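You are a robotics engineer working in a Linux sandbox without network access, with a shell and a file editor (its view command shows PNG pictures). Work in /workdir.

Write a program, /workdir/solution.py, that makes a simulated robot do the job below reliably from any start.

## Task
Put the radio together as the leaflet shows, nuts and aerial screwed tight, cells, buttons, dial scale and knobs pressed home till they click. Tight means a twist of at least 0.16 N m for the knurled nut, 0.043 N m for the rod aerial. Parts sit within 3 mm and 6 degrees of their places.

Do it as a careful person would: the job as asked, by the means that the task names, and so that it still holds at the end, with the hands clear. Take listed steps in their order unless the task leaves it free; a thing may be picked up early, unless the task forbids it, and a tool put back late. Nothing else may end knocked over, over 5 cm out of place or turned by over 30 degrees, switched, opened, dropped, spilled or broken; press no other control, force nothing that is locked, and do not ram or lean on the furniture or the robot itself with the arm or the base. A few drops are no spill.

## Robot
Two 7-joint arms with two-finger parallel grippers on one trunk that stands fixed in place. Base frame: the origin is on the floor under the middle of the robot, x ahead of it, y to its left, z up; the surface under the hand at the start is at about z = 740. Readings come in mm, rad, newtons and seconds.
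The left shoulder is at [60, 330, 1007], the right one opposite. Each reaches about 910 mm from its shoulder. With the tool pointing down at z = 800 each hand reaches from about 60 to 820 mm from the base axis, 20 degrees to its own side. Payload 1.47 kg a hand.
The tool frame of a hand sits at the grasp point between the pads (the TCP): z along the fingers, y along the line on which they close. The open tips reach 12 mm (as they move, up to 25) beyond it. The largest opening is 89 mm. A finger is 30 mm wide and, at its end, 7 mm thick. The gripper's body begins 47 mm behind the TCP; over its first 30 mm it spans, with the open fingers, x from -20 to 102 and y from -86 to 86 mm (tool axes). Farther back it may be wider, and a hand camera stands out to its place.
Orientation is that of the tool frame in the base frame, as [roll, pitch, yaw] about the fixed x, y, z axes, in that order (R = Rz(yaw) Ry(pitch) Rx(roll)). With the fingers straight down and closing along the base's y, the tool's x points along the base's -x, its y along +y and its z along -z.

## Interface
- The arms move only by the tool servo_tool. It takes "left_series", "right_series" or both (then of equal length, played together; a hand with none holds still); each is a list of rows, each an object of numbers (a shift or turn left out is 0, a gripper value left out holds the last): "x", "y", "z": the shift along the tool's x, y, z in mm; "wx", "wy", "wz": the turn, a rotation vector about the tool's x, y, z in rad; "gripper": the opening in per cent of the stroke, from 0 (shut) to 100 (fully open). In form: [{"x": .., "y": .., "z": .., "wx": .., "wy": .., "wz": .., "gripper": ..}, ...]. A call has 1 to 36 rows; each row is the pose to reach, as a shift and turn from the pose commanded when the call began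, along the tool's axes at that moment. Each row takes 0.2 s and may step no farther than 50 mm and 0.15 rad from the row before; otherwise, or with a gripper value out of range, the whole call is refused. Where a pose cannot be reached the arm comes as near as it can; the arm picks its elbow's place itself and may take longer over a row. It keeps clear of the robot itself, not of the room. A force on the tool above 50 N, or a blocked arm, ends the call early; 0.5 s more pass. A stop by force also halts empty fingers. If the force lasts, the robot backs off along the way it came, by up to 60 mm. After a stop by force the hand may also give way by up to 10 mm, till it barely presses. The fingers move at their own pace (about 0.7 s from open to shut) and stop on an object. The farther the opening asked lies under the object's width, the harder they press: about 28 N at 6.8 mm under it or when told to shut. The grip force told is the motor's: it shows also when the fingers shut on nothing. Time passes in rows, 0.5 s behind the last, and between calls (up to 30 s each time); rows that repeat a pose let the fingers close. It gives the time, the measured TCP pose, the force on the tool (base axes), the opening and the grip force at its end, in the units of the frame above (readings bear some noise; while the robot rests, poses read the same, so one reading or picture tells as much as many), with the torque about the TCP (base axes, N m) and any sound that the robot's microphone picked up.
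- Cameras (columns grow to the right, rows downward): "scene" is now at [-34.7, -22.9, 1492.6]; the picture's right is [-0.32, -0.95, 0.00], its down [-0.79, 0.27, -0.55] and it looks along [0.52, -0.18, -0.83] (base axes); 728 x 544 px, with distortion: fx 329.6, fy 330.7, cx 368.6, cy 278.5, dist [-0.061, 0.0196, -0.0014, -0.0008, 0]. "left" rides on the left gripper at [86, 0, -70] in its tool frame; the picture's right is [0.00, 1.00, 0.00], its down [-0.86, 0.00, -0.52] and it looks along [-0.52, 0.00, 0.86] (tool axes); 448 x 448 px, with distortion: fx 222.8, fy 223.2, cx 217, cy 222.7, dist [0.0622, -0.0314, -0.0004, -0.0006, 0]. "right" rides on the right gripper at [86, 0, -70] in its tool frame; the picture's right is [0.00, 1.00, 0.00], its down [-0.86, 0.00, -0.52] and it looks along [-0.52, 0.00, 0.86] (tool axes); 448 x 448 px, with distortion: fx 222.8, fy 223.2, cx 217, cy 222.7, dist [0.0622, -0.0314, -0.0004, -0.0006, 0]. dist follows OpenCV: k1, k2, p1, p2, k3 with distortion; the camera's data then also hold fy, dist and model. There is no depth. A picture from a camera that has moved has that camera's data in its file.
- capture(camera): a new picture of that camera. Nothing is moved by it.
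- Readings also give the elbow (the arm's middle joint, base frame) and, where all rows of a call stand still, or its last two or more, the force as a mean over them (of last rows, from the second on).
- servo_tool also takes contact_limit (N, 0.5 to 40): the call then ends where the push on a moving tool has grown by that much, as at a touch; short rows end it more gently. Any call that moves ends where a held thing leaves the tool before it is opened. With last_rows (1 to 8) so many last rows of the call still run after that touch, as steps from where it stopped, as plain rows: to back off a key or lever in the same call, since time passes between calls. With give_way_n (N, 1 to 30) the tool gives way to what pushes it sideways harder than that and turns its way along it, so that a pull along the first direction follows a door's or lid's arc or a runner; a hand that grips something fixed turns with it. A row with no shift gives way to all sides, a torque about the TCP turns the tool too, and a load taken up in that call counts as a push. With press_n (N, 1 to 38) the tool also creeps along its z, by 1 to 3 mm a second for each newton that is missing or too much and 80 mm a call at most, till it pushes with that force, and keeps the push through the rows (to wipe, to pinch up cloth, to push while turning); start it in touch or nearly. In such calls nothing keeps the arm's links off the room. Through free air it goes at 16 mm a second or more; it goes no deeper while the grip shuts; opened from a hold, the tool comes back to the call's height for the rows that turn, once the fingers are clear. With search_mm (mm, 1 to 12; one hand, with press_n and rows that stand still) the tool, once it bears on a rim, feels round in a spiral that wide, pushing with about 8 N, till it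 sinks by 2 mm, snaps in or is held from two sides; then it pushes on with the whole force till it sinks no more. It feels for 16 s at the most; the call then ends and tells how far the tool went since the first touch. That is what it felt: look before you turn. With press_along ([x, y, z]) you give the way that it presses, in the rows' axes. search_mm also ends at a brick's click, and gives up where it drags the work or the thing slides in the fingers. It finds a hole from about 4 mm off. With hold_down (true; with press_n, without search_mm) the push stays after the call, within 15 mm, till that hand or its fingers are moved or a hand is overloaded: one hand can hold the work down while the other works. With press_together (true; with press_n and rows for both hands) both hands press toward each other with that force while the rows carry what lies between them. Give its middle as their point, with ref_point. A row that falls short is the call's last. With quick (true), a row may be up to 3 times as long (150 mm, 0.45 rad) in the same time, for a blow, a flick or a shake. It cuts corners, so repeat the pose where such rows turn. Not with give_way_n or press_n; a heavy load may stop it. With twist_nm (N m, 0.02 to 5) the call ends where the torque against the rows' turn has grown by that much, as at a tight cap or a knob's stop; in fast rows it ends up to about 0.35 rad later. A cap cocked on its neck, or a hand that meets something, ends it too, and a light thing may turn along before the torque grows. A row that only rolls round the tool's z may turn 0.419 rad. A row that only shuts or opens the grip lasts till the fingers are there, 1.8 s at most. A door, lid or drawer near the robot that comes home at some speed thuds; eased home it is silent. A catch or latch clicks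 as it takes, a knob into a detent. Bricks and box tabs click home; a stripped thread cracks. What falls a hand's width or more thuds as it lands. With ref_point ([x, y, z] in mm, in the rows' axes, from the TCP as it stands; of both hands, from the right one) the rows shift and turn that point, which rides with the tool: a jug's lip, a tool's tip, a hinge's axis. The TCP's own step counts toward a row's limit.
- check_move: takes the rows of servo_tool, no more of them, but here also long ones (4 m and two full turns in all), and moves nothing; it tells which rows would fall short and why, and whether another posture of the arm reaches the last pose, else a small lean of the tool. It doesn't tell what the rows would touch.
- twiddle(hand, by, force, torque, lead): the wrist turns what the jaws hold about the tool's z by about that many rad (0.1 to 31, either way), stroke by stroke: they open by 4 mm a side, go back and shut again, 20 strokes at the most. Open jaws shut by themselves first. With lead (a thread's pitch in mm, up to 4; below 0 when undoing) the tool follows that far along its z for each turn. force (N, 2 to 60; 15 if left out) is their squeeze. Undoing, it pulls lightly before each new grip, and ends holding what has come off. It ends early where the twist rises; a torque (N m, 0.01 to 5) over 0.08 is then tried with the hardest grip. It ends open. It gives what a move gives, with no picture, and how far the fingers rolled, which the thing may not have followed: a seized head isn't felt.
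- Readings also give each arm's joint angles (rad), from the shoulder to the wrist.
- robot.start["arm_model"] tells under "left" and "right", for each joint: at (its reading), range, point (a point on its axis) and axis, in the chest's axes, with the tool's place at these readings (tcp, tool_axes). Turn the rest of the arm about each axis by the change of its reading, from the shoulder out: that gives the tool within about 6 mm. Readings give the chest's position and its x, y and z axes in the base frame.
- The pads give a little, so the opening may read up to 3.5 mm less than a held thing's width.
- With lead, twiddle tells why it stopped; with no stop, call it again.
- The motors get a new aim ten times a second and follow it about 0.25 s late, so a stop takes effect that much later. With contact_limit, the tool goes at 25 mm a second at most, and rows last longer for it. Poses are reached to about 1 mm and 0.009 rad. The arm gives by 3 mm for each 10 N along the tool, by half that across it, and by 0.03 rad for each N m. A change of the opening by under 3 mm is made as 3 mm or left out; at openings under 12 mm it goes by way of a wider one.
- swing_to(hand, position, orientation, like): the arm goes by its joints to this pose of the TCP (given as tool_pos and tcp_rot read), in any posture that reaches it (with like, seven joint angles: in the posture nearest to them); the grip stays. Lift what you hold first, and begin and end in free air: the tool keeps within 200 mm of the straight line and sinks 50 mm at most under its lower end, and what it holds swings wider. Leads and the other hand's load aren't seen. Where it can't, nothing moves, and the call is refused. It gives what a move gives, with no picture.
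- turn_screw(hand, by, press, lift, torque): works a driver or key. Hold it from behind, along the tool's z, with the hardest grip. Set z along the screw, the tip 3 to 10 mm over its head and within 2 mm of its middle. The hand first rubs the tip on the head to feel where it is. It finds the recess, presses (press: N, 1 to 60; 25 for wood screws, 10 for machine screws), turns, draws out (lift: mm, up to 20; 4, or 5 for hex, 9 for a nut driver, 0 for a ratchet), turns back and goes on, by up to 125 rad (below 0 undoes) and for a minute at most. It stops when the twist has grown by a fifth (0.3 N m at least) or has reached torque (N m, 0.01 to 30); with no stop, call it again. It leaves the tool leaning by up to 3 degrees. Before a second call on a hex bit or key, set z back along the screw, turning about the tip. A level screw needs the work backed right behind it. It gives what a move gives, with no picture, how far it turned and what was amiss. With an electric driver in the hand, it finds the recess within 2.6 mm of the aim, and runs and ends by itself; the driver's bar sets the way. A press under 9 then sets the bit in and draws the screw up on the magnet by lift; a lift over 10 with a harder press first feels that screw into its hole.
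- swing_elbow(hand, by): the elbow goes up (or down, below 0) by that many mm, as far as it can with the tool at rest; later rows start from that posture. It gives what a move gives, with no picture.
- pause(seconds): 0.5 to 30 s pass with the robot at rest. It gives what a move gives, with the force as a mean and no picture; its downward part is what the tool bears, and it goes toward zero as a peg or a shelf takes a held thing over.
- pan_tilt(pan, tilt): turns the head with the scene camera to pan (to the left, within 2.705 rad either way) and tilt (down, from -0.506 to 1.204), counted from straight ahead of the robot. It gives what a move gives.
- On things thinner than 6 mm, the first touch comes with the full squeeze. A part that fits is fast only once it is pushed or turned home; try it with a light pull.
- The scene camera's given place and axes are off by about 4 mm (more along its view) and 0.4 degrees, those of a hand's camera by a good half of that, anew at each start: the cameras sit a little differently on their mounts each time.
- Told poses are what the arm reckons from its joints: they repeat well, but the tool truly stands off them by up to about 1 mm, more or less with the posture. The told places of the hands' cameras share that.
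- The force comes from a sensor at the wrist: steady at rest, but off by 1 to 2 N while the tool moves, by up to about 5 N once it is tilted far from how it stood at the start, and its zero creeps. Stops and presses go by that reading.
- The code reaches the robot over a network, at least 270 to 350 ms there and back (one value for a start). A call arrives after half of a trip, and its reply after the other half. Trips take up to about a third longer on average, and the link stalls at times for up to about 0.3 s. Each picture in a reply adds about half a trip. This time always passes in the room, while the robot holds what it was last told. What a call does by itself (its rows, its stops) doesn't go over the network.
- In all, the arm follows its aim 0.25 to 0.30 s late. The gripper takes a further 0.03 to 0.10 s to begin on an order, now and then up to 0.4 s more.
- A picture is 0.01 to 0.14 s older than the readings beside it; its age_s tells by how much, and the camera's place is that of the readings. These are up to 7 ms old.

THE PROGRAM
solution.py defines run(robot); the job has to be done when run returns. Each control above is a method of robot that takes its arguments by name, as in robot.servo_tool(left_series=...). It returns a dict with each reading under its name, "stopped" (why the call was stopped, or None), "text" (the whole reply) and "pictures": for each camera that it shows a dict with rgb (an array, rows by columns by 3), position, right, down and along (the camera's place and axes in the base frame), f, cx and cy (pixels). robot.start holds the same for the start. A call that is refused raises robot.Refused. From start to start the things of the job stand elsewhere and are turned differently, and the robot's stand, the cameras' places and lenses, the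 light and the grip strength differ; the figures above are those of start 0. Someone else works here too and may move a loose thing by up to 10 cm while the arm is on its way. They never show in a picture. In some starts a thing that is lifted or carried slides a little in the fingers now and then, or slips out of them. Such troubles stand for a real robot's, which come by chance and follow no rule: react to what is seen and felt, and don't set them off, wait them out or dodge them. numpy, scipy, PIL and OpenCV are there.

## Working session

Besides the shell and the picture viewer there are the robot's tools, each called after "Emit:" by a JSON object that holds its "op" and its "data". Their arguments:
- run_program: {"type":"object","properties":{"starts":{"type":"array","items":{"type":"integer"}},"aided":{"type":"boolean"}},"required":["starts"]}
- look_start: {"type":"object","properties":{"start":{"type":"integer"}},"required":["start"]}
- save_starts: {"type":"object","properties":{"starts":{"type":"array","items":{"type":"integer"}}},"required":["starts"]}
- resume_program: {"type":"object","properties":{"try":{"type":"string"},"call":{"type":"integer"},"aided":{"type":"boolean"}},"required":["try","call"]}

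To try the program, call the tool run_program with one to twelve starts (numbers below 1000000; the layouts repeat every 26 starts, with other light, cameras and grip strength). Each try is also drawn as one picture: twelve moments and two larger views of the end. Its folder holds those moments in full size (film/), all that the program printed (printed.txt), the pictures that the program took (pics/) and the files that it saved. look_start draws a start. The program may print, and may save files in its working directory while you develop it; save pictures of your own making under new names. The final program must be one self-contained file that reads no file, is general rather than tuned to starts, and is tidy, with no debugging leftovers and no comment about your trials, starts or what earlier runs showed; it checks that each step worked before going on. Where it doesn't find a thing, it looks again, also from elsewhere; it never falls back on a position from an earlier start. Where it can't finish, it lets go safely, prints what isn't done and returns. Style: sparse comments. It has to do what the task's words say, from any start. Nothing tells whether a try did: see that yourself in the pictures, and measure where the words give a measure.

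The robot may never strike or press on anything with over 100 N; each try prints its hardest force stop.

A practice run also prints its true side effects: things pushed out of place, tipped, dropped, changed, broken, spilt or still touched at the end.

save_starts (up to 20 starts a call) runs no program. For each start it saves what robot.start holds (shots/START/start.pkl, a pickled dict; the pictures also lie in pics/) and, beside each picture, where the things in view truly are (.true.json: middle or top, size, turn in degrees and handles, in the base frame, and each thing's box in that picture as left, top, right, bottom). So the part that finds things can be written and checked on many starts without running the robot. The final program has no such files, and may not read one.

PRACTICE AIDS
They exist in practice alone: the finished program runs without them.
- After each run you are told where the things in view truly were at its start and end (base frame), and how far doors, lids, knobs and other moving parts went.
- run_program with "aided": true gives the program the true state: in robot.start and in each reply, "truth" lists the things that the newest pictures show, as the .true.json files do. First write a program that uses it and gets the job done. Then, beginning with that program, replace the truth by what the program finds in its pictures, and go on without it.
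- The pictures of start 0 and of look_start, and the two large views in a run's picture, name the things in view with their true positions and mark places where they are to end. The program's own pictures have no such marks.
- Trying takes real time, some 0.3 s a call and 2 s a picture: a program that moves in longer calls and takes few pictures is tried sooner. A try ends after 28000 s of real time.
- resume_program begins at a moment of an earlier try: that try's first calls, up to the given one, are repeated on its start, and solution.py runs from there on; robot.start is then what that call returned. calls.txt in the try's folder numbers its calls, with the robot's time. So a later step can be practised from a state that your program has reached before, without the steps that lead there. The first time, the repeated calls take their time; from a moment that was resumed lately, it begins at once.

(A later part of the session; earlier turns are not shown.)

```bash
cd /workdir && cat src/60_world.py src/70_hand.py
```

```text
# ---------------------------------------------------------------- what lies where

LARGE = ['tray', 'leaflet', 'cabinet', 'panel', 'chassis', 'handle']
SMALL = ['cell', 'cell', 'cell', 'rod', 'speaker', 'amplifier', 'tuner', 'dial scale', 'nut', 'nut',
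         'red button', 'blue button', 'yellow button', 'tuning knob', 'volume knob', 'transformer', 'aerial']
GOOD = 0.35


def around(point, radius):
    return lambda points: np.linalg.norm((points - point)[..., :2], axis=-1) < radius


def levelled(T, height=TABLE):
    return pose((*T[:2, 3], height)) @ turn(Z, heading(T[:3, 0]))


def unspun(thing):
    """A round part's pose, spun about its axis so that its y axis is level."""
    R = thing.pose[:3, :3]
    if thing.kind in ROLLERS or thing.kind in ROUND:
        axis = R[:, 0 if thing.kind in ROLLERS else 2]
        y = unit(np.cross(Z, axis) + 1e-6 * R[:, 1])
        R = np.c_[axis, y, np.cross(axis, y)] if thing.kind in ROLLERS else np.c_[np.cross(y, axis), y, axis]
    return pose(thing.pose[:3, 3], rot(rotvec(R)))


def right_way(thing, views, others, before):
    """The thing as found, or its look-alike the other way round or up where the pictures speak for that."""
    kind = thing.kind
    if kind == 'dial scale':
        ways = [thing.pose @ S for S in spins(Z, 2)] + [upside_down(thing) @ S for S in spins(Z, 2)]
        ways = sorted(ways, key=lambda T: (-round(T[2, 2]), -redness(kind, T, views)))
        close = [view for view in views if np.linalg.norm(view.pose[:3, 3] - thing.middle) < 230]
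        thing.pose = ways[2] if redness(kind, ways[0], close) < -0.1 else ways[0]
    elif kind in TWO_WAY:
        flipped = settle(Thing(kind, thing.pose @ turn(Z, 180), thing.shape), views, others, 0.03 * (abs(thing.pose[2, :3]).max() < 0.9999))
        if kind in TELLS and abs(facing(thing, views)) > 0.03:
            return thing if facing(thing, views) > 0 else flipped
        return max((thing, flipped), key=lambda find: find.quality if before is None else find.pose[:3, 0] @ before[:3, 0])
    elif kind in CAPS and bore_down(thing, views) < 0:
        thing.pose = upside_down(thing)
    elif kind == 'nut':
        flipped = settle(Thing(kind, upside_down(thing)), views, others, 0.1 * (abs(thing.pose[2, :3]).max() < 0.9999))
        print('    nut ways', round(thing.quality, 2), round(flipped.quality, 2), round(thing.pose[2, 2], 1))  # dev
        return max((thing, flipped), key=lambda find: find.quality + 0.01 * find.pose[2, 2])
    return thing


class World:
    def __init__(self):
        self.things, self.doubt = [Thing(kind) for kind in LARGE + SMALL], 0
        self.table = np.array([600, -290])

    def first(self, kind):
        return next(thing for thing in self.things if thing.kind == kind)

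    def besides(self, *these):
        return [thing for thing in self.things if thing not in these and thing.pose is not None]

    def from_edge(self, points):
        """How far inside the table's outline points are."""
        return (TABLE_SIZE / 2 - np.abs(points[..., :2] - self.table)).min(-1)

    def measure_table(self, views):
        """Places the table by the near and left edges of its colour."""
        points = np.concatenate([view.table_points(np.argwhere((view.background['table'] > 15) & (view.fingers == 0))[::3, ::-1]) for view in views])
        (xs, across), (ys, along) = (np.unique(cells, return_counts=True) for cells in np.unique((points[:, :2] / 6).round(), axis=0).T)
        self.table = 6 * np.array([xs[across > 50].min(), ys[along > 40].max()]) + TABLE_SIZE / 2 * (1, -1)

    def move_radio(self, base, T):
        change = T @ inv(base.pose)
        for thing in self.besides():
            if thing.mounted:
                thing.pose = change @ thing.pose

    def close_up(self):
        """From here on the chassis stands for itself with the cabinet on, and what is inside is out of sight."""
        for thing in self.besides(self.first('chassis')):
            thing.pose = None if thing.mounted else thing.pose
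        self.first('chassis').shape = shape_of('case')

    def decks(self, kind):
        """The things on which a part of this kind may lie, each with the height of its top."""
        return [(thing, thing.pose[2, 3] + DECKS[thing.kind]) for thing in self.besides()
                if thing.kind in DECKS and thing.kind != kind and kind not in FLAT]

    def levels(self, kind):
        return [TABLE, *(top for _, top in self.decks(kind))]

    def ground(self, points, kind, below=np.inf):
        height = np.full(np.shape(points)[:-1], TABLE)
        for deck, top in self.decks(kind):
            if top < below:
                height = np.maximum(height, top * (np.abs(apply(inv(deck.pose), points)[..., :2]) < deck.shape.high[:2]).all(-1))
        return height

    def laid_flat(self, thing):
        """The nearest pose in which one of the thing's axes is plumb and it lies on the ground if it nearly does."""
        T = unspun(thing)
        axis = T[:3, np.abs(T[2, :3]).argmax()]
        flat = Thing(thing.kind, pose(thing.middle, align(axis, Z * np.sign(axis[2])) @ T[:3, :3]) @ pose(-thing.shape.middle))
        height = lowest(flat) - self.ground(thing.middle, thing.kind, thing.middle[2])
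        return shifted(flat.pose, -Z * height * (height < 4))

    def find(self, thing, views, inside=lambda points: True, least=GOOD / 2, enough=GOOD + 0.1):
        """Searches the free pixels for a thing, and moves it to the best find if that is good enough."""
        hints, others, tray = [], self.besides(thing), self.first('tray')
        if thing.pose is not None:
            hints.append(thing.pose)
        if tray.pose is not None and thing.kind in HOMES and inside((tray.pose @ HOMES[thing.kind])[:3, 3]):
            hints.append(tray.pose @ HOMES[thing.kind])
        best = Thing(thing.kind)
        for count, keep, lean in ((1500, 6, 0), (4000, 10, 0.5), (4000, 10, 0.15)):
            if best.quality < enough:
                found = search(thing.kind, views, self, inside, others, () if lean else hints, count, keep, lean * (thing.kind not in FLAT))
                best = max((best, *found), key=lambda find: find.quality)
        if best.pose is None:
            return False
        if thing.kind not in FLAT and not racked(best):
            flat = settle(Thing(thing.kind, self.laid_flat(best)), views, others)
            if flat.quality > best.quality - (0.1 if gap(flat.pose, unspun(best))[1] < (20 if thing.kind in CAPS else 6) else 0.03):
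                flat.pose, best = self.laid_flat(flat), flat
        best = right_way(best, views, others, thing.pose)
        if best.quality >= least:
            thing.pose, thing.quality = shifted(unspun(best), Z * max(0, TABLE - lowest(best))), best.quality
        return best.quality >= least

    def discover(self, things, views):
        """Finds things in turn; each good find is kept out of the later searches."""
        for thing in things:
            if not self.find(thing, views):
                thing.pose, thing.quality = None, 0
            elif thing.quality > GOOD or thing.kind in LARGE:
                for view in views:
                    view.cover([thing], afresh=False)

    def clearance(self, points, things, limit=30.0):
        """How far points stay from the table, the walls and things, up to the limit."""
        low, high = points.min(0), points.max(0)
        walls = self.table + TABLE_SIZE / 2 * (1, -1)
        least = min(limit, low[2] - TABLE, low[1] - walls[1], walls[0] - high[0])
        for thing in things:
            shape, middle = thing.shape, thing.middle
            if np.linalg.norm(middle - np.clip(middle, low, high)) < shape.radius + least:
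                local = apply(inv(thing.pose), points)
                local = local[(np.abs(local - shape.middle) < shape.high - shape.middle + max(least, 0)).all(1)]
                if len(local):
                    least = min(least, shape.distance(local[::len(local) // 4000 + 1]).min())
        return least


# ---------------------------------------------------------------- hands

Hold = collections.namedtuple('Hold', 'cost hand tool part width opening')


def upward(tool):
    """The way out of a grip that is closest to straight up."""
    return unit(Z - tool[:3, 1] * tool[2, 1])


class Hand(Arm):
    """An arm that knows the table: it keeps clear of things, looks at them and carries them."""

    def __init__(self, robot, side, world):
        self.world, self.held, self.grip, self.held_width, self.other = world, None, None, 0, None
        self.clicks = 0
        super().__init__(robot, side)
        self.park = tool_pose((300, 430, 1060), 20) if side == 'left' else tool_pose((330, -640, 1060), -30)

    def read(self, reply):
        super().read(reply)
        self.clicks += any(sound in str(reply.get('heard')) for sound in ('snap', 'click'))
        if self.held:
            self.held.pose = self.tool @ self.grip
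        return reply

    def body(self):
        return [Thing('hand', self.tool, shape) for shape in (fingers(round(max(self.width, 0))), WRIST)]

    def surroundings(self, *without):
        return self.world.besides(self.held, *without) + (self.other.body() if self.other.held else [])

    def clearance(self, poses, opening=None, ignore=(), limit=30.0):
        shapes = fingers(round(max(self.width, 0) if opening is None else opening)), WRIST
        points = [shape.face for shape in shapes] + [shape.corners for shape in shapes]
        if self.held and opening is None:
            points += [apply(self.grip, self.held.shape.face[:800]), apply(self.grip, self.held.shape.corners)]
        points, things = np.concatenate(points).astype(np.float32), self.surroundings(*ignore)
        for T in poses:
            limit = self.world.clearance(apply(T, points), things, limit)
            if limit < -1:
                break
        return limit

    def check_load(self, reply):
        if self.held and (self.width < self.held_width - max(1.0, min(4, self.held_width / 2)) or 'left the' in str(reply['stopped'])):
            kind, self.held = self.held.kind, None
            raise Trouble(f'the {kind} slipped out of the {self.side} hand')

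    def check(self, reply):
        """Raises where a free move was stopped or the load is gone."""
        self.check_load(reply)
        if reply['stopped']:
            raise Trouble(f'the {self.side} hand was stopped: {reply["stopped"]}')

    def glide(self, *targets, step=30, opening=None):
        poses = [T for A, B in zip((self.aim, *targets), targets) for T in between(A, B, step, 0.12)]
        self.check(self.servo(poses, opening))

    def creep(self, target):
        """A short move, with the arm's lag made up for."""
        if gap(self.aim, target)[0] > 12:
            raise Trouble('the place has moved away under the hand')
        self.glide(target, step=3)
        miss = step_between(self.tool, target) * (1, 1, 0, 0, 0, 0)
        if np.linalg.norm(miss) > 0.55:
            self.glide(nudged(self.aim, 0.8 * miss))

    def open_to(self, opening):
        if abs(self.width - opening) > 1.5:
            self.servo([self.aim], opening)

    def posture(self, target):
        """Joint angles for a pose, near the present ones where that strains the arm no more than need be."""
        (fresh, fresh_strain), (near, near_strain) = self.solve(target), self.solve(target, self.joints)
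        if np.isinf(min(fresh_strain[0], near_strain[0])):
            raise Trouble(f'the {self.side} hand cannot reach {target[:3, 3].round()}')
        return near[0] if near_strain[0] < fresh_strain[0] + 0.5 else fresh[0]

    def raised(self, T, joints, height):
        """The pose lifted to a height and drawn in as far as reach asks, with its joint angles."""
        if T[2, 3] >= height:
            return T, joints
        inward = unit((self.shoulder - T[:3, 3]) * (1, 1, 0))
        poses = [shifted(T, Z * (height - T[2, 3]) + inward * d) for d in (0, 15, 30, 50, 80, 120)]
        angles, strain = self.solve(poses, joints)
        best = np.argmin(strain + 0.1 * np.arange(len(poses)))
        return poses[best], angles[best]

    def go(self, target):
        """Moves to a pose in free air, over whatever stands in the way."""
        goal = self.posture(target)
        if not self.other.held and np.linalg.norm(self.other.tool[:3, 3] - target[:3, 3]) < 500 and target is not self.park:
            self.other.rest()
        margin = min(12, self.clearance([self.tool, target]) - 1.5)
        if np.abs(goal - self.joints).max() < 0.5 and self.clearance(between(self.tool, target)) > margin:
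            return self.glide(target)
        for height in range(870, 1100, 30):
            (A, start), (B, end) = self.raised(self.tool, self.joints, height), self.raised(target, goal, height)
            angles = np.linspace(start, end, 3 + int(np.abs(end - start).max() * 5 + gap(A, B)[0] / 25))
            path = self.forward(angles)[0]
            if self.clearance(path) > 22 and self.clearance(between(self.tool, A, 15) + between(B, target, 15)) > margin:
                break
        if A is not self.tool:
            self.glide(A, step=40)
        half = len(path) // 2
        try:
            if np.linalg.norm(path[half, :3, 3] - (A + B)[:3, 3] / 2) > 110:
                self.check(self.swing(path[half], angles[half]))
                path = path[half:]
            self.check(self.swing(B, end))
        except Refusal:
            self.glide(*path[1:-1], B)
        if B is not target:
            self.glide(target)

    def rest(self):
        if gap(self.tool, self.park)[0] > 20:
            self.go(self.park)

    def look(self, target=None):
        if target is not None:
            self.go(target)
        view = View(self, self.robot.capture(camera=self.side)['pictures'][self.side])
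        self.tool = view.tool
        if self.held:
            self.held.pose = self.tool @ self.grip
        return view

    def viewpoints(self, point, distance, pitches=(0, 25, 50), azimuths=range(0, 360, 30), ignore=()):
        """Reachable poses with the point in the clear half of the picture, the handiest first, each with its line of sight."""
        poses = [tool_pose(point, a, p) @ pose(-MOUNT[:3, 3] - distance * unit(np.array([-0.38, 0, 1]))) for p in pitches for a in azimuths]
        angles, strain = self.solve(poses)
        cost = strain + 0.08 * np.abs(angles - self.joints).max(1)
        for k in np.argsort(cost)[:np.isfinite(cost).sum()]:
            eye = (poses[k] @ MOUNT)[:3, 3]
            blocked = any(thing.shape.hides(apply(inv(thing.pose), [point]), apply(inv(thing.pose), eye))[0] for thing in self.world.besides(*ignore))
            if not blocked and self.clearance([poses[k]]) > 15:
                yield poses[k], unit(eye - point)

    def best_hold(self, offers, near=None, suits=None):
        """The best of (cost, tool pose, part pose, width) that is in reach and has room for the fingers, or None."""
        if not offers:
            return None
        angles, strain = self.solve([offer[1] for offer in offers])
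        costs = strain + self.world.doubt * RANDOM.random(len(offers)) + [offer[0] + (0 if near is None else min(gap(near, offer[1])[1], 40) / 50) for offer in offers]
        best, least = None, np.inf
        for k in np.argsort(costs)[:80]:
            if costs[k] >= least:
                break
            _, tool, part, width = offers[k]
            if suits and not suits(inv(tool) @ part, width):
                continue
            for play in (18, 10, 6):
                opening = min(width + play, STROKE)
                way = [shifted(tool, upward(tool) * d) for d in (6, 18, 40)]
                room = min(self.clearance(way, opening, limit=3), 2.5 * self.clearance([tool], opening, limit=3))
                cost = costs[k] + (18 - play) / 12 + (3 - room) / 2 + 8 * (room < 0.5)
                if room > -2 and cost < least and np.isfinite(self.solve(way[-1], angles[k])[1][0]):
                    best, least = Hold(cost, self, tool, part, width, opening), cost
                if room > 2.5:
                    break
        return best

    def touch(self, target, force, step=5.0):
        """Moves slowly in a straight line till a touch; returns how far short of the target it ended.

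        A stop that leaves no force on the tool counts only once the hand gets no farther."""
        way, free, short = unit(target[:3, 3] - self.aim[:3, 3]), self.force, np.inf
        while True:
            reply = self.servo(between(self.aim, target, step), contact_limit=force)
            self.check_load(reply)
            before, short = short, (target[:3, 3] - self.tool[:3, 3]) @ way
            if not reply['stopped'] or short < 2.5 or short > before - 1.5 or (free - self.force) @ way > 1.5:
                return short

    def close_on(self, thing, hold):
        """Shuts the fingers, which centre and square the part between them."""
        self.servo([self.aim] * 2, 0)
        if not -3.5 < self.width - hold.width < 2.5:
            raise Trouble(f'the fingers found {self.width} mm, not the {thing.kind}')
        grip = inv(hold.tool) @ hold.part
        miss = step_between(np.eye(4), inv(self.tool) @ hold.tool) * (1, 0, 1, 0, 1, 0)
        self.held, self.grip, self.held_width = thing, nudged(np.eye(4), miss) @ grip, self.width
        thing.pose = self.tool @ self.grip

    def let_go(self, opening):
        self.held = None
        self.servo([self.aim] * 2, opening)
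```

```bash
cd /workdir && cat src/80_steps.py; sed -n 1,230p src/90_job.py
```

```text
# ---------------------------------------------------------------- the leaflet

def spins(axis, count):
    return [turn(axis, 360 * k / count) for k in range(count)]


def holding(tip, width, azimuths=(0, 180), pitches=(0,)):
    """Tool poses in a part's frame that put the fingertips at a point."""
    return [tool_pose(tip, a, p) @ pose((0, 0, -fingertip(width))) for a in azimuths for p in pitches]


SYMMETRY = {'transformer': [A @ B for A in spins(Z, 2) for B in (np.eye(4), pose(21.8 * Z) @ turn(X, 180))],
            'handle': spins(Z, 2), 'speaker': spins(Z, 4), 'cell': spins(X, 36),
            'rod': [A @ B for A in spins(Z, 2) for B in spins(X, 36)], **{kind: spins(Z, 24) for kind in ROUND}}
DIAMETERS = {'red button': 16, 'yellow button': 16, 'blue button': 16, 'volume knob': 22, 'tuning knob': 28}
# Parts that are large enough for both hands at once: lying the wrong way, they are turned in the air.
PASSED = ('speaker', *BOARDS, 'handle', 'dial scale', 'aerial')

# Where a part can be pinched to move it about: the middle, the closing axis, the width and how deep the tips may go.
PINCHES = {
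    'transformer': [((0, 0, 13), Y, 13, 7), ((0, 0, 13), X, 24, 7)],
    'speaker': [((0, 0, 17), turn(Z, a)[:3, 0], 26.2, 3.7) for a in (0, 22, 45, 67)] + [((0, -19, 1.3), X, 58, 7)],
    'amplifier': [((0, 0, 30), X, 44, 7)], 'tuner': [((0, 0, 24), X, 56, 7)],
    'cell': [((0, 0, 0), Y, 25.2, 7)], 'rod': [((0, 0, 0), Y, 12.8, 2.4)],
    'cabinet': [((x, s * 44.15, 80), Y, 3.7, 10) for s in SIDES for x in (0, -30, 30)] + [((s * 87.15, 0, 78), X, 3.7, 12) for s in SIDES],
    'panel': [((0, -28, 15.5), Y, 23.3, 5), ((0, -28, 15.5), X, 73.3, 5)],
    'handle': [((0, 0, 34), Y, 15.6, 7), ((68, 0, 2), Y, 16.2, 7), ((70, 0, 2), Z, 4, 6.5)],
    'nut': [((0, 0, 8.5), Y, 22, 5)], 'dial scale': [((0, 0, 1.75), X, 68, 3), ((0, 0, 1.75), Y, 18, 3)], 'aerial': [((0, 0, 27), Y, 9, 6)],
    **{kind: [((0, 0, 7), Y, width, 5.5)] for kind, width in DIAMETERS.items()}}


class Step:
    """A part's place on the chassis or the panel, how it is held on the way there and how it is made fast.

    The part first meets the radio at the height 'entry' over its seat; the hand lets go 'short' of the seat.
    A part that hides the radio from the camera is first held 'back' by so much."""

    def __init__(self, kind, base, seat, width, holds, entry, finish='set', short=0, turns=(np.eye(4),), play=5, back=0):
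        self.kind, self.base, self.seat, self.width, self.holds = kind, base, seat, width, holds
        self.entry, self.finish, self.short, self.turns, self.play, self.back = entry, finish, short, turns, play, back
        self.thing, self.fast, self.done = None, False, False


def leaflet_steps():
    speaker = pose((-38, -35.35, 40)) @ turn(X, -90)
    cap = lambda kind, x, y, z, entry: Step(kind, 'panel', pose((x, y, z)), DIAMETERS[kind], holding((0, 3 * np.sign(y), 5), DIAMETERS[kind], (90, 270)), entry, 'press', 3, play=3.5)
    return [
        Step('transformer', 'chassis', pose((-42, 1, 11)), 13, holding((-4, 0, 14.5), 13, (0,)), 4, play=4),
        Step('speaker', 'chassis', speaker, 58, [inv(speaker) @ T for T in holding((-38, -34, 46), 58, (90, 270))], 31),
        Step('amplifier', 'chassis', pose((38, -3, 11)), 1.6, holding((0, 0, 54), 1.6), 26.5, play=7),
        Step('tuner', 'chassis', pose((40, -28, 11)), 1.6, holding((0, 0, 44), 1.6), 26.5, play=6),
        *(Step('cell', 'chassis', pose((x, 25, 23.6)), 25.2, holding((-x / 10, 0, -3), 25.2, {-53: (0,), 0: (0, 180), 53: (180,)}[x], (0, -9)), 51, 'press', 10, [turn(X, -14)], 4) for x in CELL_XS),
        Step('rod', 'chassis', pose((0, 25, 56.6)), 12.8, holding((0, 0, -2.4), 12.8), 9),
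        Step('cabinet', 'chassis', pose((0, 0, 6)), 3.7, [T for s in SIDES for T in holding((0, s * 44.15, 72), 3.7, pitches=(0, 15))], 107),
        Step('panel', 'chassis', pose((0, 0, 88.8)), 23.3, holding((0, -28, 10.7), 23.3), 19, back=75),
        Step('handle', 'panel', pose((0, 0, 9.2)), 15.6, holding((0, 0, 28), 15.6), 15),
        *(Step('nut', 'panel', pose((x, 0, 12.9)), 22, holding((0, 0, 5.5), 22, (0,)), 11.3, 'screw', 6, spins(Z, 12)) for x in STUD_XS),
        *(cap(kind, x, 29, 10.2, 6.3) for kind, x in zip(CAPS, STEM_XS)),
        Step('dial scale', 'panel', pose((0, -28, 19.3)), 68, holding((0, 0, -1.2), 68, (90, 270)), 4, 'press', 1.5),
        cap('volume knob', -60, -28, 10, 10), cap('tuning knob', 60, -28, 10, 10),
        Step('aerial', 'panel', pose((44, 29, 11.3)), 9, holding((0, 0, 50), 9, (0,)), 7.7, 'screw', 5, spins(Z, 12))]


def leaning(tool):
    """Degrees by which a tool's fingers are off the plumb line."""
    return np.arccos(np.clip(-tool[2, 2], -1, 1)) / DEG


def grounded(thing, R):
    """The pose with these axes that puts a part's middle over the origin and its lowest point level with it."""
    return pose(-R @ thing.shape.middle * (1, 1, 0) - Z * (thing.shape.corners @ R[2]).min(), R)


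def ways_down(thing, grip):
    """The ways to set a held part down, best upright, each with its cost, the part's pose when let go and its pose at rest."""
    tool, ways = inv(grip), []
    y, tips = tool[:3, 1], apply(tool, box(-15.2, 15.2, -9, 9, 20, 24.5))
    for up, lean in itertools.product(UPS[thing.kind], (0, -10, 10, -20, 20)):
        if abs(up @ y) < 0.45:
            rest = align(up, Z)
            R = align(rest @ rot(y * lean * DEG) @ unit(up - y * (up @ y)), Z) @ rest
            if -30 <= np.arctan2(R[2] @ tool[:3, 0], -R[2] @ tool[:3, 2]) / DEG <= 55:
                T = grounded(thing, R)
                drop = max(0, -apply(T, tips)[:, 2].min() + 0.5)
                cost = (1 - up[2]) * (0.2 if thing.kind in PASSED else 6) + abs(lean) / 12 + drop / 3
                ways.append((cost, shifted(T, Z * drop), grounded(thing, rest)))
    return sorted(ways, key=lambda way: way[0])


def loose_offers(thing):
    """Ways to pick a part up as it lies, with the fingers' low corner just over the ground or, for a thin part, on it."""
    offers, ground = [], lowest(thing)
    for S, (middle, axis, width, depth), sign in itertools.product(SYMMETRY.get(thing.kind, [np.eye(4)]), PINCHES[thing.kind], SIDES):
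        part = thing.pose @ S
        middle, y = apply(part, middle), sign * part[:3, :3] @ axis
        if abs(y[2]) > (0.05 if thing.kind in ROLLERS and abs(part[2, 0]) < 0.5 else 0.45) or sign < 0 and thing.kind in ROUND:
            continue
        down, thin = unit(y * y[2] - Z), middle[2] < ground + 3
        for pitch in np.array([0] if thin else [0, 20, 35, 50]) * DEG:
            R = np.c_[np.cross(y, down), y, down] @ rot(Y * pitch)
            height = middle[2] - ground - (-0.8 if thin else 1.4) - abs(y[2]) * (width / 2 + 7)
            inside = min(depth, height / (np.cos(pitch) + np.sin(pitch)))
            aside = max(0, 15.2 - (height - inside * np.cos(pitch)) / np.sin(pitch)) if pitch else 0
            tool = pose(middle, R) @ pose((aside, 0, inside - fingertip(width)))
            ways = ways_down(thing, inv(tool) @ part)
            if inside > 0.5 and ways:
                lever = np.linalg.norm((middle - thing.middle)[:2])
                offers.append((ways[0][0] + pitch + 3 * abs(y[2]) + max(0, 4 - inside) / 2 + lever / 25, tool, part, width))
    return offers


def meetings(step, seatings, grip, width):
    """The ways in which the right hand can join the left on a part: the cost, the hold and the part's symmetric turn."""
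    left = apply(inv(grip), np.r_[WRIST.face, fingers(round(width + 16)).face[::2], fingers(round(width)).face[::2]])
    right = WRIST, fingers(round(step.width)), fingers(round(step.width + 18))
    return [(cost, hold, S) for cost, hold in seatings for S in SYMMETRY.get(step.kind, [np.eye(4)])[::1 + 2 * (step.kind in ROUND)]
            if all(shape.distance(apply(inv(S @ hold), left)).min() > 4 for shape in right)]


# ---------------------------------------------------------------- the job

SURVEY = {'right': [((460, -160, 990), 0), ((530, -160, 970), 31), ((680, -400, 970), 31), ((460, -400, 990), 0), ((460, -640, 990), 0), ((550, -640, 970), 31),
                    ((620, -520, 980), 5), ((620, -260, 980), 5)],
          'left': [((460, 200, 990), 0), ((570, 200, 970), 31), ((680, -20, 970), 31), ((460, -20, 990), 0)]}
ASIDES = ((-75, 0, -25), (-70, 0, -70), (0, 70, -40), (0, -70, -40), (-50, 0, -110), (0, 0, -60))
FLANKS = ((-45, 85, -10), (-45, -85, -10), (-45, 60, -50), (-45, -60, -50), (0, 70, -40), (0, -70, -40))
PROBES = ((0, 0), (1.2, 0), (-1.2, 0), (0, 1), (0, -1), (2.4, 0), (-2.4, 0), (1.2, 1.2), (-1.2, -1.2), (1.2, -1.2), (-1.2, 1.2))
TELLING = ('speaker', 'cabinet', 'panel', 'handle', 'dial scale')
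THREADS = {'nut': (1.0, 0.16), 'aerial': (0.8, 0.043)}
PRESS_SPOTS = {'speaker': (-38, -34), 'cabinet': (0, -44), 'panel': (0, -28)}
ATTEMPTS = 6
HEIGHTS = {'chassis': TABLE, 'panel': TABLE + 88.8}


class Job:
    def __init__(self, robot):
        self.robot, self.world, self.steps = robot, World(), leaflet_steps()
        self.left, self.right = Hand(robot, 'left', self.world), Hand(robot, 'right', self.world)
        self.left.other, self.right.other = self.hands = self.right, self.left

    # ---- looking

    def overview(self):
        views = []
        for hand in self.hands:
            sway = RANDOM.uniform(-1, 1, 3) * (0, 90, 0) * (self.world.doubt > 0)
            targets = [tool_pose(point + sway, 0, pitch) for point, pitch in SURVEY[hand.side]]
            views += [hand.look(T) for T, strain in zip(targets, hand.solve(targets)[1]) if np.isfinite(strain)]
        return views

    def survey(self):
        world = self.world
        views = self.overview()
        world.measure_table(views)
        for view in views:
            view.cover([])
        world.discover(world.things[:len(LARGE)], views)
        marks = [thing for thing in world.besides() if thing.kind in ('chassis', 'cabinet', 'panel', 'tray')]
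        for thing in marks:
            thing.pose = levelled(thing.pose)
        for hand in self.hands:
            fit(marks, [view for view in views if view.arm is hand], (), (4, 3, 2, 1.5, 1.2), (3, 3, 0.01, 1e-4, 1e-4, 0.03), True)
            print(hand.side, step_between(np.eye(4), hand.mount) * [1, 1, 1, 1e3, 1e3, 1e3])  # dev
        for view in views:
            view.cover(world.besides())
        world.discover(world.things[len(LARGE):], views)
        print('survey', ' | '.join(f'{t.kind} {t.quality:.2f} ' + ('' if t.pose is None else str(t.middle.round().astype(int).tolist())) for t in world.things))  # dev

    def calibrate(self):
        """Finds how the right camera sits on its mount, from all round the chassis."""
        chassis, views, sights = self.world.first('chassis'), [], []
        for _ in range(4):
            options = self.right.viewpoints(chassis.middle - 30 * Z, 215, (0,), ignore=[chassis])
            target, sight = next(((T, s) for T, s in options if all(s @ other < 0.92 for other in sights)), (None, None))
            if target is not None:
                views.append(self.right.look(target))
                sights.append(sight)
        ways = [settle(Thing('chassis', chassis.pose @ S), views, self.world.besides(chassis)) for S in spins(Z, 2)]
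        print('ways', [round(way.quality, 2) for way in ways])  # dev
        chassis.pose = max(ways, key=lambda way: way.quality).pose
        quality = fit([chassis], views, self.world.besides(chassis), (5, 4, 3, 2, 1.5, 1.5, 1.2, 1.2), (4, 4, 0.01, 1e-4, 1e-4, 0.03), True, 0.25)
        print('calibrate', len(views), quality, step_between(np.eye(4), self.right.mount) * [1, 1, 1, 1e3, 1e3, 1e3], chassis.pose[:3, 3], heading(chassis.pose[:3, 0]))  # dev
        chassis.mounted = True

    def locate(self, thing, views, radius=40):
        """Whether the pictures show the thing within a radius of where it was, if need be on top of the radio."""
        before, inside = thing.pose, around(thing.middle, radius + thing.shape.radius)
        decks = [deck for deck, _ in self.world.decks(thing.kind) if deck.kind != 'tray']
        near = [deck for deck in decks if np.linalg.norm((deck.middle - thing.middle)[:2]) < radius + deck.shape.radius]
        for bare in ([], near) if near else ([],):
            for view in views:
                view.cover(self.world.besides(thing, *bare))
            if self.world.find(thing, views, inside, GOOD + 0.05 * bool(bare), 0.7):
                print('  locate', thing.kind, True, round(thing.quality, 2), thing.middle, 'moved', apply(thing.pose, thing.shape.middle) - apply(before, thing.shape.middle), 'tilt', round(leaning(thing.pose @ pose(R=DOWN)), 1), 'BARE' * bool(bare))  # dev
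                return True
        print('  locate', thing.kind, False)  # dev
        return False

    def hunt(self, thing):
        """Looks for a thing near where it was, then all over the table."""
        if thing.pose is not None:
            point = np.r_[thing.middle[:2], TABLE + 10]
            hand = self.right if point[1] < 0 else self.left
            views, sights = [], []
            for _ in range(3):
                options = hand.viewpoints(point, 260, ignore=[thing])
                target, sight = next(((T, s) for T, s in options if all(s @ other < 0.9 for other in sights)), (None, None))
                if target is not None:
                    views.append(hand.look(target))
                    sights.append(sight)
                    if self.locate(thing, views, 150):
                        return
        views = self.overview()
        thing.pose = None
        for view in views:
            view.cover(self.world.besides())
        self.world.discover([thing], views)
        if thing.pose is None:
            raise Trouble(f'the {thing.kind} is nowhere to be seen')

    def sight_radio(self, step, views):
        """Fits the chassis or the panel, and moves all that is mounted along with it."""
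        base = self.world.first(step.base)
        before, others = base.pose, self.world.besides(base)

        def attempt(T):
            for _ in range(3):
                self.world.move_radio(base, levelled(T, HEIGHTS[step.base]))
                seen = Thing(base.kind, base.pose, base.shape)
                quality = fit([seen], views, others, (5, 4, 3, 2, 1.5, 1.2), (3, 3, 0.3, 0.003, 0.003, 0.03), sway=0.05)[0]
                T = seen.pose
                if np.abs(apply(T, base.shape.corners) - apply(base.pose, base.shape.corners)).max() < 2:
                    break
            return quality, T

        quality, T = attempt(before)
        for spread, enough in (((8, 8, 0, 0, 0, 0.08), max(0.42, 0.8 * base.quality)), ((40, 40, 0, 0, 0, 0.25), 0.33)):
            if quality < enough:
                for view in views:
                    view.cover([thing for thing in others if not thing.mounted])
                starts = scatter(np.tile(levelled(before, HEIGHTS[step.base]), (5, 1, 1)), base.shape, spread)
                quality, T = max([(quality + 0.02, T), *map(attempt, climb(base.shape, starts, views, spread, 10, 30, 500))], key=lambda find: find[0])
                print('  radio searched', round(quality, 2))  # dev
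        self.world.move_radio(base, T if quality > 0.3 else before)
        print('  radio', round(quality, 2), (step_between(before, base.pose) * [1, 1, 1, 1e3, 1e3, 1e3])[[0, 1, 2, 5]])  # dev
        if quality <= 0.3:
            raise Trouble('the radio is not where it was')
        base.quality = quality

    def sight_load(self, hand, view):
        """Measures how the part sits in the fingers: as it was taken, slid down or, where its shape can tell, any other way."""
        thing, others, y = hand.held, self.world.besides(hand.held), view.tool[:3, 1]
        sight, down = thing.middle - view.pose[:3, 3], -upward(view.tool)

        def attempt(T, along, freedom, windows=(3, 2, 1.5, 1.2)):
            seen = Thing(thing.kind, T)
            return fit([seen], [view], others, windows, freedom, sway=0.02, axes=np.c_[np.cross(y, along), y, along])[0], seen.pose

        quality, T = attempt(thing.pose, unit(sight - y * (sight @ y)), (0.15, 0.15, 0.02, 0.002, 0.001, 0.002))
        note = f'kept {quality:.2f}'  # dev
        if thing.kind not in BOARDS:
            slid, U = max((attempt(shifted(thing.pose, down * by), down, (0.03, 0.15, 2, 0.002, 0.001, 0.002)) for by in (2.5, 5, 8, 11)), key=lambda find: find[0])
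            if slid > quality + 0.1 and gap(U, thing.pose)[0] > 2.2:
                quality, T = slid, U
                note += f' SLID {quality:.2f}'  # dev
            free, U = attempt(T, down, (2, 0.3, 3, 0.01, 0.1, 0.01), (8, 6, 5, 4, 3, 2, 1.5, 1.2))
            if free > quality + (0.03 if thing.kind in TELLING else 0.3):
                quality, T = free, U
                note += f' free {quality:.2f}'  # dev
        print('  load', note, step_between(hand.grip @ pose(thing.shape.middle), inv(view.tool) @ T @ pose(thing.shape.middle)) * [1, 1, 1, 1e3, 1e3, 1e3])  # dev
        thing.pose, hand.grip = T, inv(view.tool) @ T

    # ---- picking up

    def seatings(self, step):
        """For each of a step's holds that the right hand can use at the radio: its cost and the best turn of the part."""
        base, options = self.world.first('chassis').pose @ pose(Z * (HEIGHTS[step.base] - TABLE)), list(itertools.product(step.holds, step.turns))
        cost = sum(self.right.solve([base @ pose(Z * height) @ step.seat @ S @ hold for hold, S in options])[1] for height in (0, step.entry + 60)) / 2
        cost = cost.reshape(len(step.holds), -1)
        radio = [thing for thing in self.world.things if thing.mounted or thing is step.thing]
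        room = [self.right.clearance([base @ step.seat @ step.turns[row.argmin()] @ hold], step.width, radio, 5) for hold, row in zip(step.holds, cost)]
        return [(row.min() + leaning(step.seat @ hold) / 15 + 5 - max(free, -5), hold) for hold, row, free in zip(step.holds, cost, room) if np.isfinite(row.min())]

    def first_hold(self, step, T, seatings, near=None):
        """The best hold on a part lying at T from which it gets to its seat without being put down, or None."""
        parts = [T @ S for S in SYMMETRY.get(step.kind, [np.eye(4)])]
        offers = [(cost + leaning(part @ hold) / 15, part @ hold, part, step.width) for cost, hold in seatings for part in parts if leaning(part @ hold) < 40]
        if offers or step.kind not in PASSED:
            return self.right.best_hold(offers, near)
        return self.left.best_hold(loose_offers(Thing(step.kind, T)), near, functools.partial(meetings, step, seatings))

    def look_over(self, hand, thing, tool, way):
        """Pictures of a thing from the side and from where the fingers come at it, and how far off that is."""
        over = max(40, ((apply(thing.pose, thing.shape.corners) - apply(tool, Z * 24)) @ way).max() + 22)
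        hover = shifted(tool, way * over) @ pose((-5, 0, -8))
        edge_on = thing.kind in BOARDS and abs(tool[:3, 1] @ thing.pose[:3, 1]) > 0.7
        asides = [hover @ pose(offset) for offset in (FLANKS if edge_on else ASIDES)]
        asides = [T for T, strain in zip(asides, hand.solve(asides)[1]) if np.isfinite(strain) and hand.clearance([T]) > 12]
        return [hand.look(T) for T in (*asides[:1 + edge_on], hover)], over

    def grasp(self, thing, plan):
        """Takes the thing with the hold that the plan gives once it has been seen from close by; returns the hand, or None if there is no hold."""
        hold = plan(None)
        for _ in range(4):
            if hold is None:
                return None
            hand, tool = hold.hand, hold.tool
            hand.open_to(max(hold.opening, 30))
            views, over = self.look_over(hand, thing, tool, upward(tool))
            if not self.locate(thing, views):
                if not self.locate(thing, views[-1:], 120):
                    self.hunt(thing)
                hold = plan(None)
                continue
            hold = plan(tool)
            if hold and hold.hand is hand and gap(hold.tool, tool)[0] < 25 and gap(hold.tool, tool)[1] < 25:
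                break
        else:
            raise Trouble(f'the {thing.kind} does not stay in sight')
        above = shifted(hold.tool, upward(hold.tool) * (over - 12))
        hand.glide(above, opening=hold.opening)
        try:
            if hand.touch(hold.tool, 5) > 2.5:
                raise Trouble(f'the fingers met something over the {thing.kind}')
            hand.close_on(thing, hold)
        except Trouble:
            hand.open_to(hold.opening)
            hand.glide(above)
            raise
        self.lift(hand)
        return hand

    def lift(self, hand):
        up = upward(hand.aim)
        hand.glide(*(shifted(hand.aim, up * height) for height in (4, 12, 40)))

    def loose_hold(self, thing, near=None):
        offers = loose_offers(thing)
        return min(filter(None, (hand.best_hold(offers, near) for hand in self.hands)), key=lambda hold: hold.cost, default=None)

    def fetch(self, step):
        """Carries a part that cannot be taken as it lies to a free spot where it can."""
        thing = step.thing
        print('  fetch', thing.kind)  # dev
        hand = self.grasp(thing, lambda near: self.loose_hold(thing, near))
        if not hand:
            raise Trouble(f'no hand can get at the {thing.kind}')
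        self.set_down(hand, step)
```

```bash
cd /workdir && sed -n 230,540p src/90_job.py
```

```text
    def make_room(self, step):
        """Moves a part out of the way early where the finished radio would box it in."""
        chassis, thing = self.world.first('chassis'), step.thing
        if thing.pose is None or chassis.shape.distance(apply(inv(chassis.pose), [thing.middle]))[0] > 120 + thing.shape.radius:
            return
        now = self.loose_hold(thing)
        chassis.shape = shape_of('radio')
        later = self.loose_hold(thing)
        chassis.shape = shape_of('chassis')
        print('  room', thing.kind, now and round(now.cost, 1), later and round(later.cost, 1))  # dev
        if now and (not later or later.cost > now.cost + 2.5):
            self.fetch(step)

    def free_spots(self, thing, hands):
        """Places on the table with their costs, roomy ones that the hands reach well first."""
        spots = np.array([(x, y, TABLE) for x in range(270, 650, 30) for y in range(-780, 300, 30)], float)
        others = self.world.besides(thing)
        room = np.min([other.shape.distance(apply(inv(other.pose), spots + Z * max(5, lowest(other) + 3 - TABLE))) for other in others], axis=0)
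        room = np.minimum(room, self.world.from_edge(spots)) - thing.shape.radius
        cost = np.maximum(70 - room, 0) / 15 + np.linalg.norm(spots[:, :2] - (400, -150), axis=1) / 300
        for hand in hands:
            cost += np.minimum(hand.solve([tool_pose(spot + 40 * Z) for spot in spots])[1], 20)
        return [(cost[k], spots[k]) for k in np.argsort(cost) if room[k] > 15]

    def set_down(self, hand, step):
        """Puts the held part on the table, if it can be so that the next grip takes it to its place."""
        thing, seatings = hand.held, self.seatings(step)
        ways = ways_down(thing, hand.grip)
        if not ways:
            return
        _, way, rest = ways[0]
        options = [(cost, pose(spot) @ yaw) for cost, spot in self.free_spots(thing, self.hands if thing.kind in PASSED else {hand, self.right})[:40] for yaw in spins(Z, 12)]
        costs = hand.solve([T @ way @ inv(hand.grip) for _, T in options])[1] + [cost for cost, _ in options]
        chosen, held = None, hand.held
        for k in np.argsort(costs)[:min(40, np.isfinite(costs).sum())]:
            spot = options[k][1]
            if hand.clearance([shifted(spot @ way @ inv(hand.grip), Z * height) for height in (8, 30)], hand.width + 16, limit=6) > 4:
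                chosen = spot if chosen is None else chosen
                hand.held, thing.pose = None, spot @ rest
                useful = self.first_hold(step, thing.pose, seatings)
                hand.held, thing.pose = held, hand.tool @ hand.grip
                if useful:
                    chosen = spot
                    break
        if chosen is None:
            raise Trouble(f'there is no room to put the {thing.kind} down')
        target = chosen @ way @ inv(hand.grip)
        hand.go(shifted(target, Z * 30))
        hand.glide(shifted(target, Z * 14))
        hand.touch(shifted(target, -1.0 * Z), 2.5, 2)
        hand.let_go(hand.width + 16)
        thing.pose = chosen @ rest
        hand.glide(shifted(hand.aim, Z * (thing.shape.radius + 25)))

    def hand_over(self, step, seatings):
        """The left hand turns the part in the air, and the right one takes it from there."""
        left, right, thing = self.left, self.right, step.thing
        givers = [tool_pose((450, y, 960), azimuth, pitch) @ turn(Z, roll) @ pose(-apply(left.grip, thing.shape.middle))
                  for y in (-40, -160) for azimuth in range(-150, 1, 30) for pitch in (40, 60, 80, 95) for roll in (0, 90, 180, 270)]
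        ways = meetings(step, seatings, left.grip, left.width)
        options = [(cost + strain, T, hold, S) for T, strain in zip(givers, left.solve(givers)[1]) if np.isfinite(strain)
                   for cost, hold, S in ways if leaning(T @ left.grip @ S @ hold) < 105]
        takers = [T @ left.grip @ S @ hold for _, T, hold, S in options]
        costs = [option[0] for option in options] + sum(right.solve([T @ pose(offset) for T in takers])[1] for offset in ((0, 0, 0), (-40, 0, -100))) / 2 if options else []
        if not np.isfinite(costs).any():
            raise Trouble(f'the hands cannot pass the {thing.kind} between them')
        _, giver, hold, S = options[np.argmin(costs)]
        print('  meet', costs.min(), giver[:3, 3], giver[:3, 2], giver[:3, 0], takers[np.argmin(costs)][:3, [2, 0]].T.ravel())  # dev
        right.rest()
        left.go(giver)
        thing.pose, left.grip = thing.pose @ S, left.grip @ S
        right.open_to(step.width + 18)
        views, over = self.look_over(right, thing, thing.pose @ hold, -(thing.pose @ hold)[:3, 2])
        left.check_load(left.call('pause', seconds=0.5))
        before = thing.pose
        quality = fit([thing], views, left.body(), (10, 8, 6, 5, 4, 3, 2, 1.5, 1.2), (4, 4, 4, 0.05, 0.05, 0.05))[0]
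        print('  passed', quality, step_between(before, thing.pose) * [1, 1, 1, 1e3, 1e3, 1e3])  # dev
        taken = Hold(0, right, thing.pose @ hold, thing.pose, step.width, step.width + 18)
        right.glide(taken.tool @ pose((12 - over) * Z))
        try:
            if right.touch(taken.tool, 5) > 2.5:
                raise Trouble(f'the right hand met something on the way to the {thing.kind}')
            right.close_on(thing, taken)
        except Trouble:
            right.open_to(taken.opening)
            right.glide(taken.tool @ pose(-over * Z))
            right.rest()
            raise
        left.let_go(left.width + 16)
        left.glide(left.aim @ pose(-60 * Z))
        left.rest()
        thing.pose = right.tool @ right.grip

    def take(self, step):
        """Gets the step's part into the right hand."""
        thing, seatings = step.thing, self.seatings(step)
        if not seatings:
            raise Trouble(f'the place of the {thing.kind} is out of reach')
        for _ in range(4):
            if thing.pose is None:
                self.hunt(thing)
            if thing.kind == 'cabinet' and thing.pose[2, 2] > 0.9:
                self.check_front(thing)
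            hand = self.grasp(thing, lambda near: self.first_hold(step, thing.pose, seatings, near))
            if hand:
                return self.hand_over(step, seatings) if hand is self.left else None
            self.fetch(step)
        raise Trouble(f'the {thing.kind} cannot be held as its place asks')

    # ---- putting in

    def place(self, step):
        """Lowers the held part into its place, trying beside the aim where it stops short; returns whether it is surely down."""
        hand, thing, base = self.right, step.thing, self.world.first(step.base)
        seats = [step.seat @ S for S in step.turns]
        seat = seats[np.argmin(hand.solve([base.pose @ T @ inv(hand.grip) for T in seats])[1])]

        def target(height):
            return base.pose @ pose(Z * height) @ seat @ inv(hand.grip)

        high = max(step.entry + 22, TABLE + 128 - apply(base.pose @ seat, thing.shape.corners)[:, 2].min())
        hand.go(target(high) @ pose(-step.back * X))
        view = hand.look()
        self.sight_load(hand, view)
        self.sight_radio(step, [view])
        hand.go(target(high - 5))
        over = step.entry + 6
        if (short := hand.touch(target(over), 4)) > 2:
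            if short > 9:
                raise Trouble(f'the {thing.kind} met something over its place')
            over += short + 6
            hand.glide(target(over))
        for dx, dy in PROBES:
            view = hand.look()
            self.sight_load(hand, view)
            if not step.back:
                self.sight_radio(step, [view])
            hand.creep(shifted(target(over - 3), hand.aim[:3, :3] @ (dx, dy, 0)))
            print('  at entry', dx, dy, step_between(target(over - 3), hand.tool) @ np.kron(np.eye(2), base.pose[:3, :3]) * [1, 1, 1, 1e3, 1e3, 1e3])  # dev
            weight = hand.force[2]
            short = hand.touch(shifted(hand.aim, Z * (step.short + 1.5 - over)), 5, 2) - 1.5
            print('  down', round(short, 1), step_between(target(step.short), hand.tool) @ np.kron(np.eye(2), base.pose[:3, :3]) * [1, 1, 1, 1e3, 1e3, 1e3], hand.force)  # dev
            if short < (9 if thing.kind in BOARDS else 1.5):
                return short < 1.5
            stopped = hand.aim
            hand.glide(shifted(stopped, 3 * Z))
            if hand.force[2] < weight - 1.8:
                print('  jammed')  # dev
                hand.glide(stopped)
                return False
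            hand.glide(shifted(stopped, Z * max(4, over - step.short - short)), step=5)
        raise Trouble(f'the {thing.kind} does not go in')

    def check_front(self, thing):
        """Looks at one of the cabinet's long sides to tell its front from its back."""
        for target, sight in self.right.viewpoints(thing.middle, 220, ignore=[thing]):
            if abs(sight @ thing.pose[:3, 1]) > 0.42:
                views = [self.right.look(target)]
                if self.locate(thing, views, 120) and facing(thing, views) > 0.03:
                    return
        raise Trouble(f'the front of the {thing.kind} cannot be made out')

    def fit_part(self, step):
        hand, thing, base = self.right, step.thing, self.world.first(step.base)
        if not thing.mounted:
            if hand.held is not thing:
                self.take(step)
            clicks, down = hand.clicks, self.place(step)
            step.fast = self.screw(step) if step.finish == 'screw' else down if step.finish == 'set' else hand.clicks > clicks
            hand.let_go(step.width + step.play)
            thing.pose, thing.mounted = base.pose @ step.seat, True
            way = upward(hand.aim) if step.kind != 'cell' else Z
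            hand.glide(shifted(hand.aim, way * 8), shifted(hand.aim, way * max(30, TABLE + 150 - hand.aim[2, 3])), step=20)
        if not step.fast and step.finish != 'screw':
            step.fast = self.press(step)
        if not (self.inspect(step) and step.fast):
            thing.mounted = False
            raise Trouble(f'the {thing.kind} is not home')
        if step.kind == 'cabinet':
            self.world.close_up()

    def screw(self, step):
        """Runs the held part down its thread and tightens it; returns whether it took the twist."""
        hand, (lead, twist) = self.right, THREADS[step.kind]
        hand.held, turned, stops = None, 0, 0
        for _ in range(6):
            reply = hand.call('twiddle', hand='right', by=30, lead=lead, torque=twist)
            turned, stops = turned + abs(reply['fingers rolled']), stops + bool(reply['stopped'])
            if reply['stopped'] and (hand.width < step.width / 2 or turned > 28 or stops > 2):
                break
        rest = np.median([hand.call('pause', seconds=0.5)['right_wrist_torque'][2] for _ in range(3)])
        hand.servo([hand.aim] * 3, 0)
        if hand.width < step.width / 2 or turned < 20:
            return False
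        # Bearing down keeps the radio from turning along.
        for _ in range(6):
            felt = hand.servo([hand.aim @ turn(Z, angle) for angle in (0, 1.5, 3)], press_n=6)['right_wrist_torque'][2] - rest
            print('  twist', round(felt, 3), round(turned, 1))  # dev
            if felt > 1.2 * twist + 0.01:
                return True
        return False

    def press(self, step):
        """Presses on a part with shut fingers, harder and harder where it has to click; returns whether it went home."""
        hand, thing, base, clicks = self.right, step.thing, self.world.first(step.base), self.right.clicks
        hand.open_to(0)
        corners = apply(step.seat, thing.shape.corners)
        spot = np.r_[PRESS_SPOTS.get(step.kind, step.seat[:2, 3] * (0.9 if step.kind == 'cell' else 1, 1)), corners[:, 2].max()]
        targets = [base.pose @ T for T in holding(spot, 0, (0, 90, 180, 270))]
        costs = [gap(T, hand.tool)[1] / 90 - min(hand.clearance([T], ignore=[thing]), 4) for T in targets] + hand.solve(targets)[1]
        target = targets[np.argmin(costs)]
        above = shifted(target, Z * max(25, step.entry + 8, TABLE + 150 - target[2, 3]))
        hand.go(above)
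        short = hand.touch(shifted(target, -2 * Z), 4) - 2
        print('  pressing from', short)  # dev
        for force in (18, 28, 38) if step.finish == 'press' else (8,):
            if hand.clicks == clicks and short < step.entry:
                hand.servo([hand.aim] * 3, press_n=force)
                print('  pressed', force, hand.tool[2, 3] - target[2, 3], hand.force)  # dev
        home = hand.clicks > clicks if step.finish == 'press' else hand.tool[2, 3] < target[2, 3] + 2.5
        hand.glide(above)
        return home

    def inspect(self, step):
        """Whether the part is seen in its place, from where the hand is or else from another side."""
        hand, thing, base = self.right, step.thing, self.world.first(step.base)
        for target, _ in itertools.islice(itertools.chain([(None, None)], hand.viewpoints(thing.middle, 170, (0, 25), ignore=[thing])), 3):
            view = hand.look(target)
            self.sight_radio(step, [view])
            seen = Thing(thing.kind, thing.pose)
            quality = fit([seen], [view], self.world.besides(thing), (3, 2, 1.5, 1.2), (0.2, 0.2, 0.1, 0.002, 0.002, 0.002), sway=0.02)[0]
            view.cover([])
            print('  inspect', round(quality, 2), round(colour_fit(seen, [view])[0], 1), step_between(step.seat, inv(base.pose) @ seen.pose) * [1, 1, 1, 1e3, 1e3, 1e3])  # dev
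            if quality > 0.28:
                return True
        return False

    # ---- the whole job

    def recover(self, step, attempt):
        """Gets back to a state from which a step can be tried again."""
        for hand in self.hands:
            if hand.held and (hand is self.left or attempt % 2 == 0):
                hand.go(shifted(hand.aim, Z * max(10, TABLE + 180 - hand.aim[2, 3])))
                self.set_down(hand, step)
        if not step.thing.mounted and not self.right.held:
            self.hunt(step.thing)

    def persist(self, action, step):
        for attempt in range(ATTEMPTS):
            self.world.doubt = attempt / 2
            try:
                if attempt:
                    self.recover(step, attempt)
                return action(step)
            except Trouble as trouble:
                print(f'{step.kind}: {trouble}')
        raise Trouble(f'the {step.kind} could not be fitted')

    def assign(self):
        """Gives each step a part of its kind, those near the chassis first."""
        chassis = self.world.first('chassis')
        things = sorted(self.world.things, key=lambda thing: np.inf if thing.pose is None else np.linalg.norm(thing.middle - chassis.middle))
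        for step in self.steps:
            step.thing = next(thing for thing in things if thing.kind == step.kind)
            things.remove(step.thing)

    def prepare(self):
        self.survey()
        self.calibrate()
        self.assign()
        for step in self.steps:
            if step.base == 'panel' or step.kind == 'panel':
                self.persist(self.make_room, step)

    def do(self, step):
        self.persist(self.fit_part, step)
        step.done = True

    def withdraw(self):
        """Puts down what the hands still hold and takes them out of the way."""
        for hand in self.hands:
            try:
                if hand.held:
                    self.set_down(hand, next(step for step in self.steps if step.thing is hand.held))
                hand.rest()
            except Trouble as trouble:
                print(trouble)


def run(robot):
    job = Job(robot)
    try:
        job.prepare()
        for step in job.steps:
            job.do(step)
    except Trouble as trouble:
        print(trouble)
    job.withdraw()
    missing = [step.kind for step in job.steps if not step.done]
    print('Not done: ' + ', '.join(missing) if missing else 'The radio is put together.')
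```

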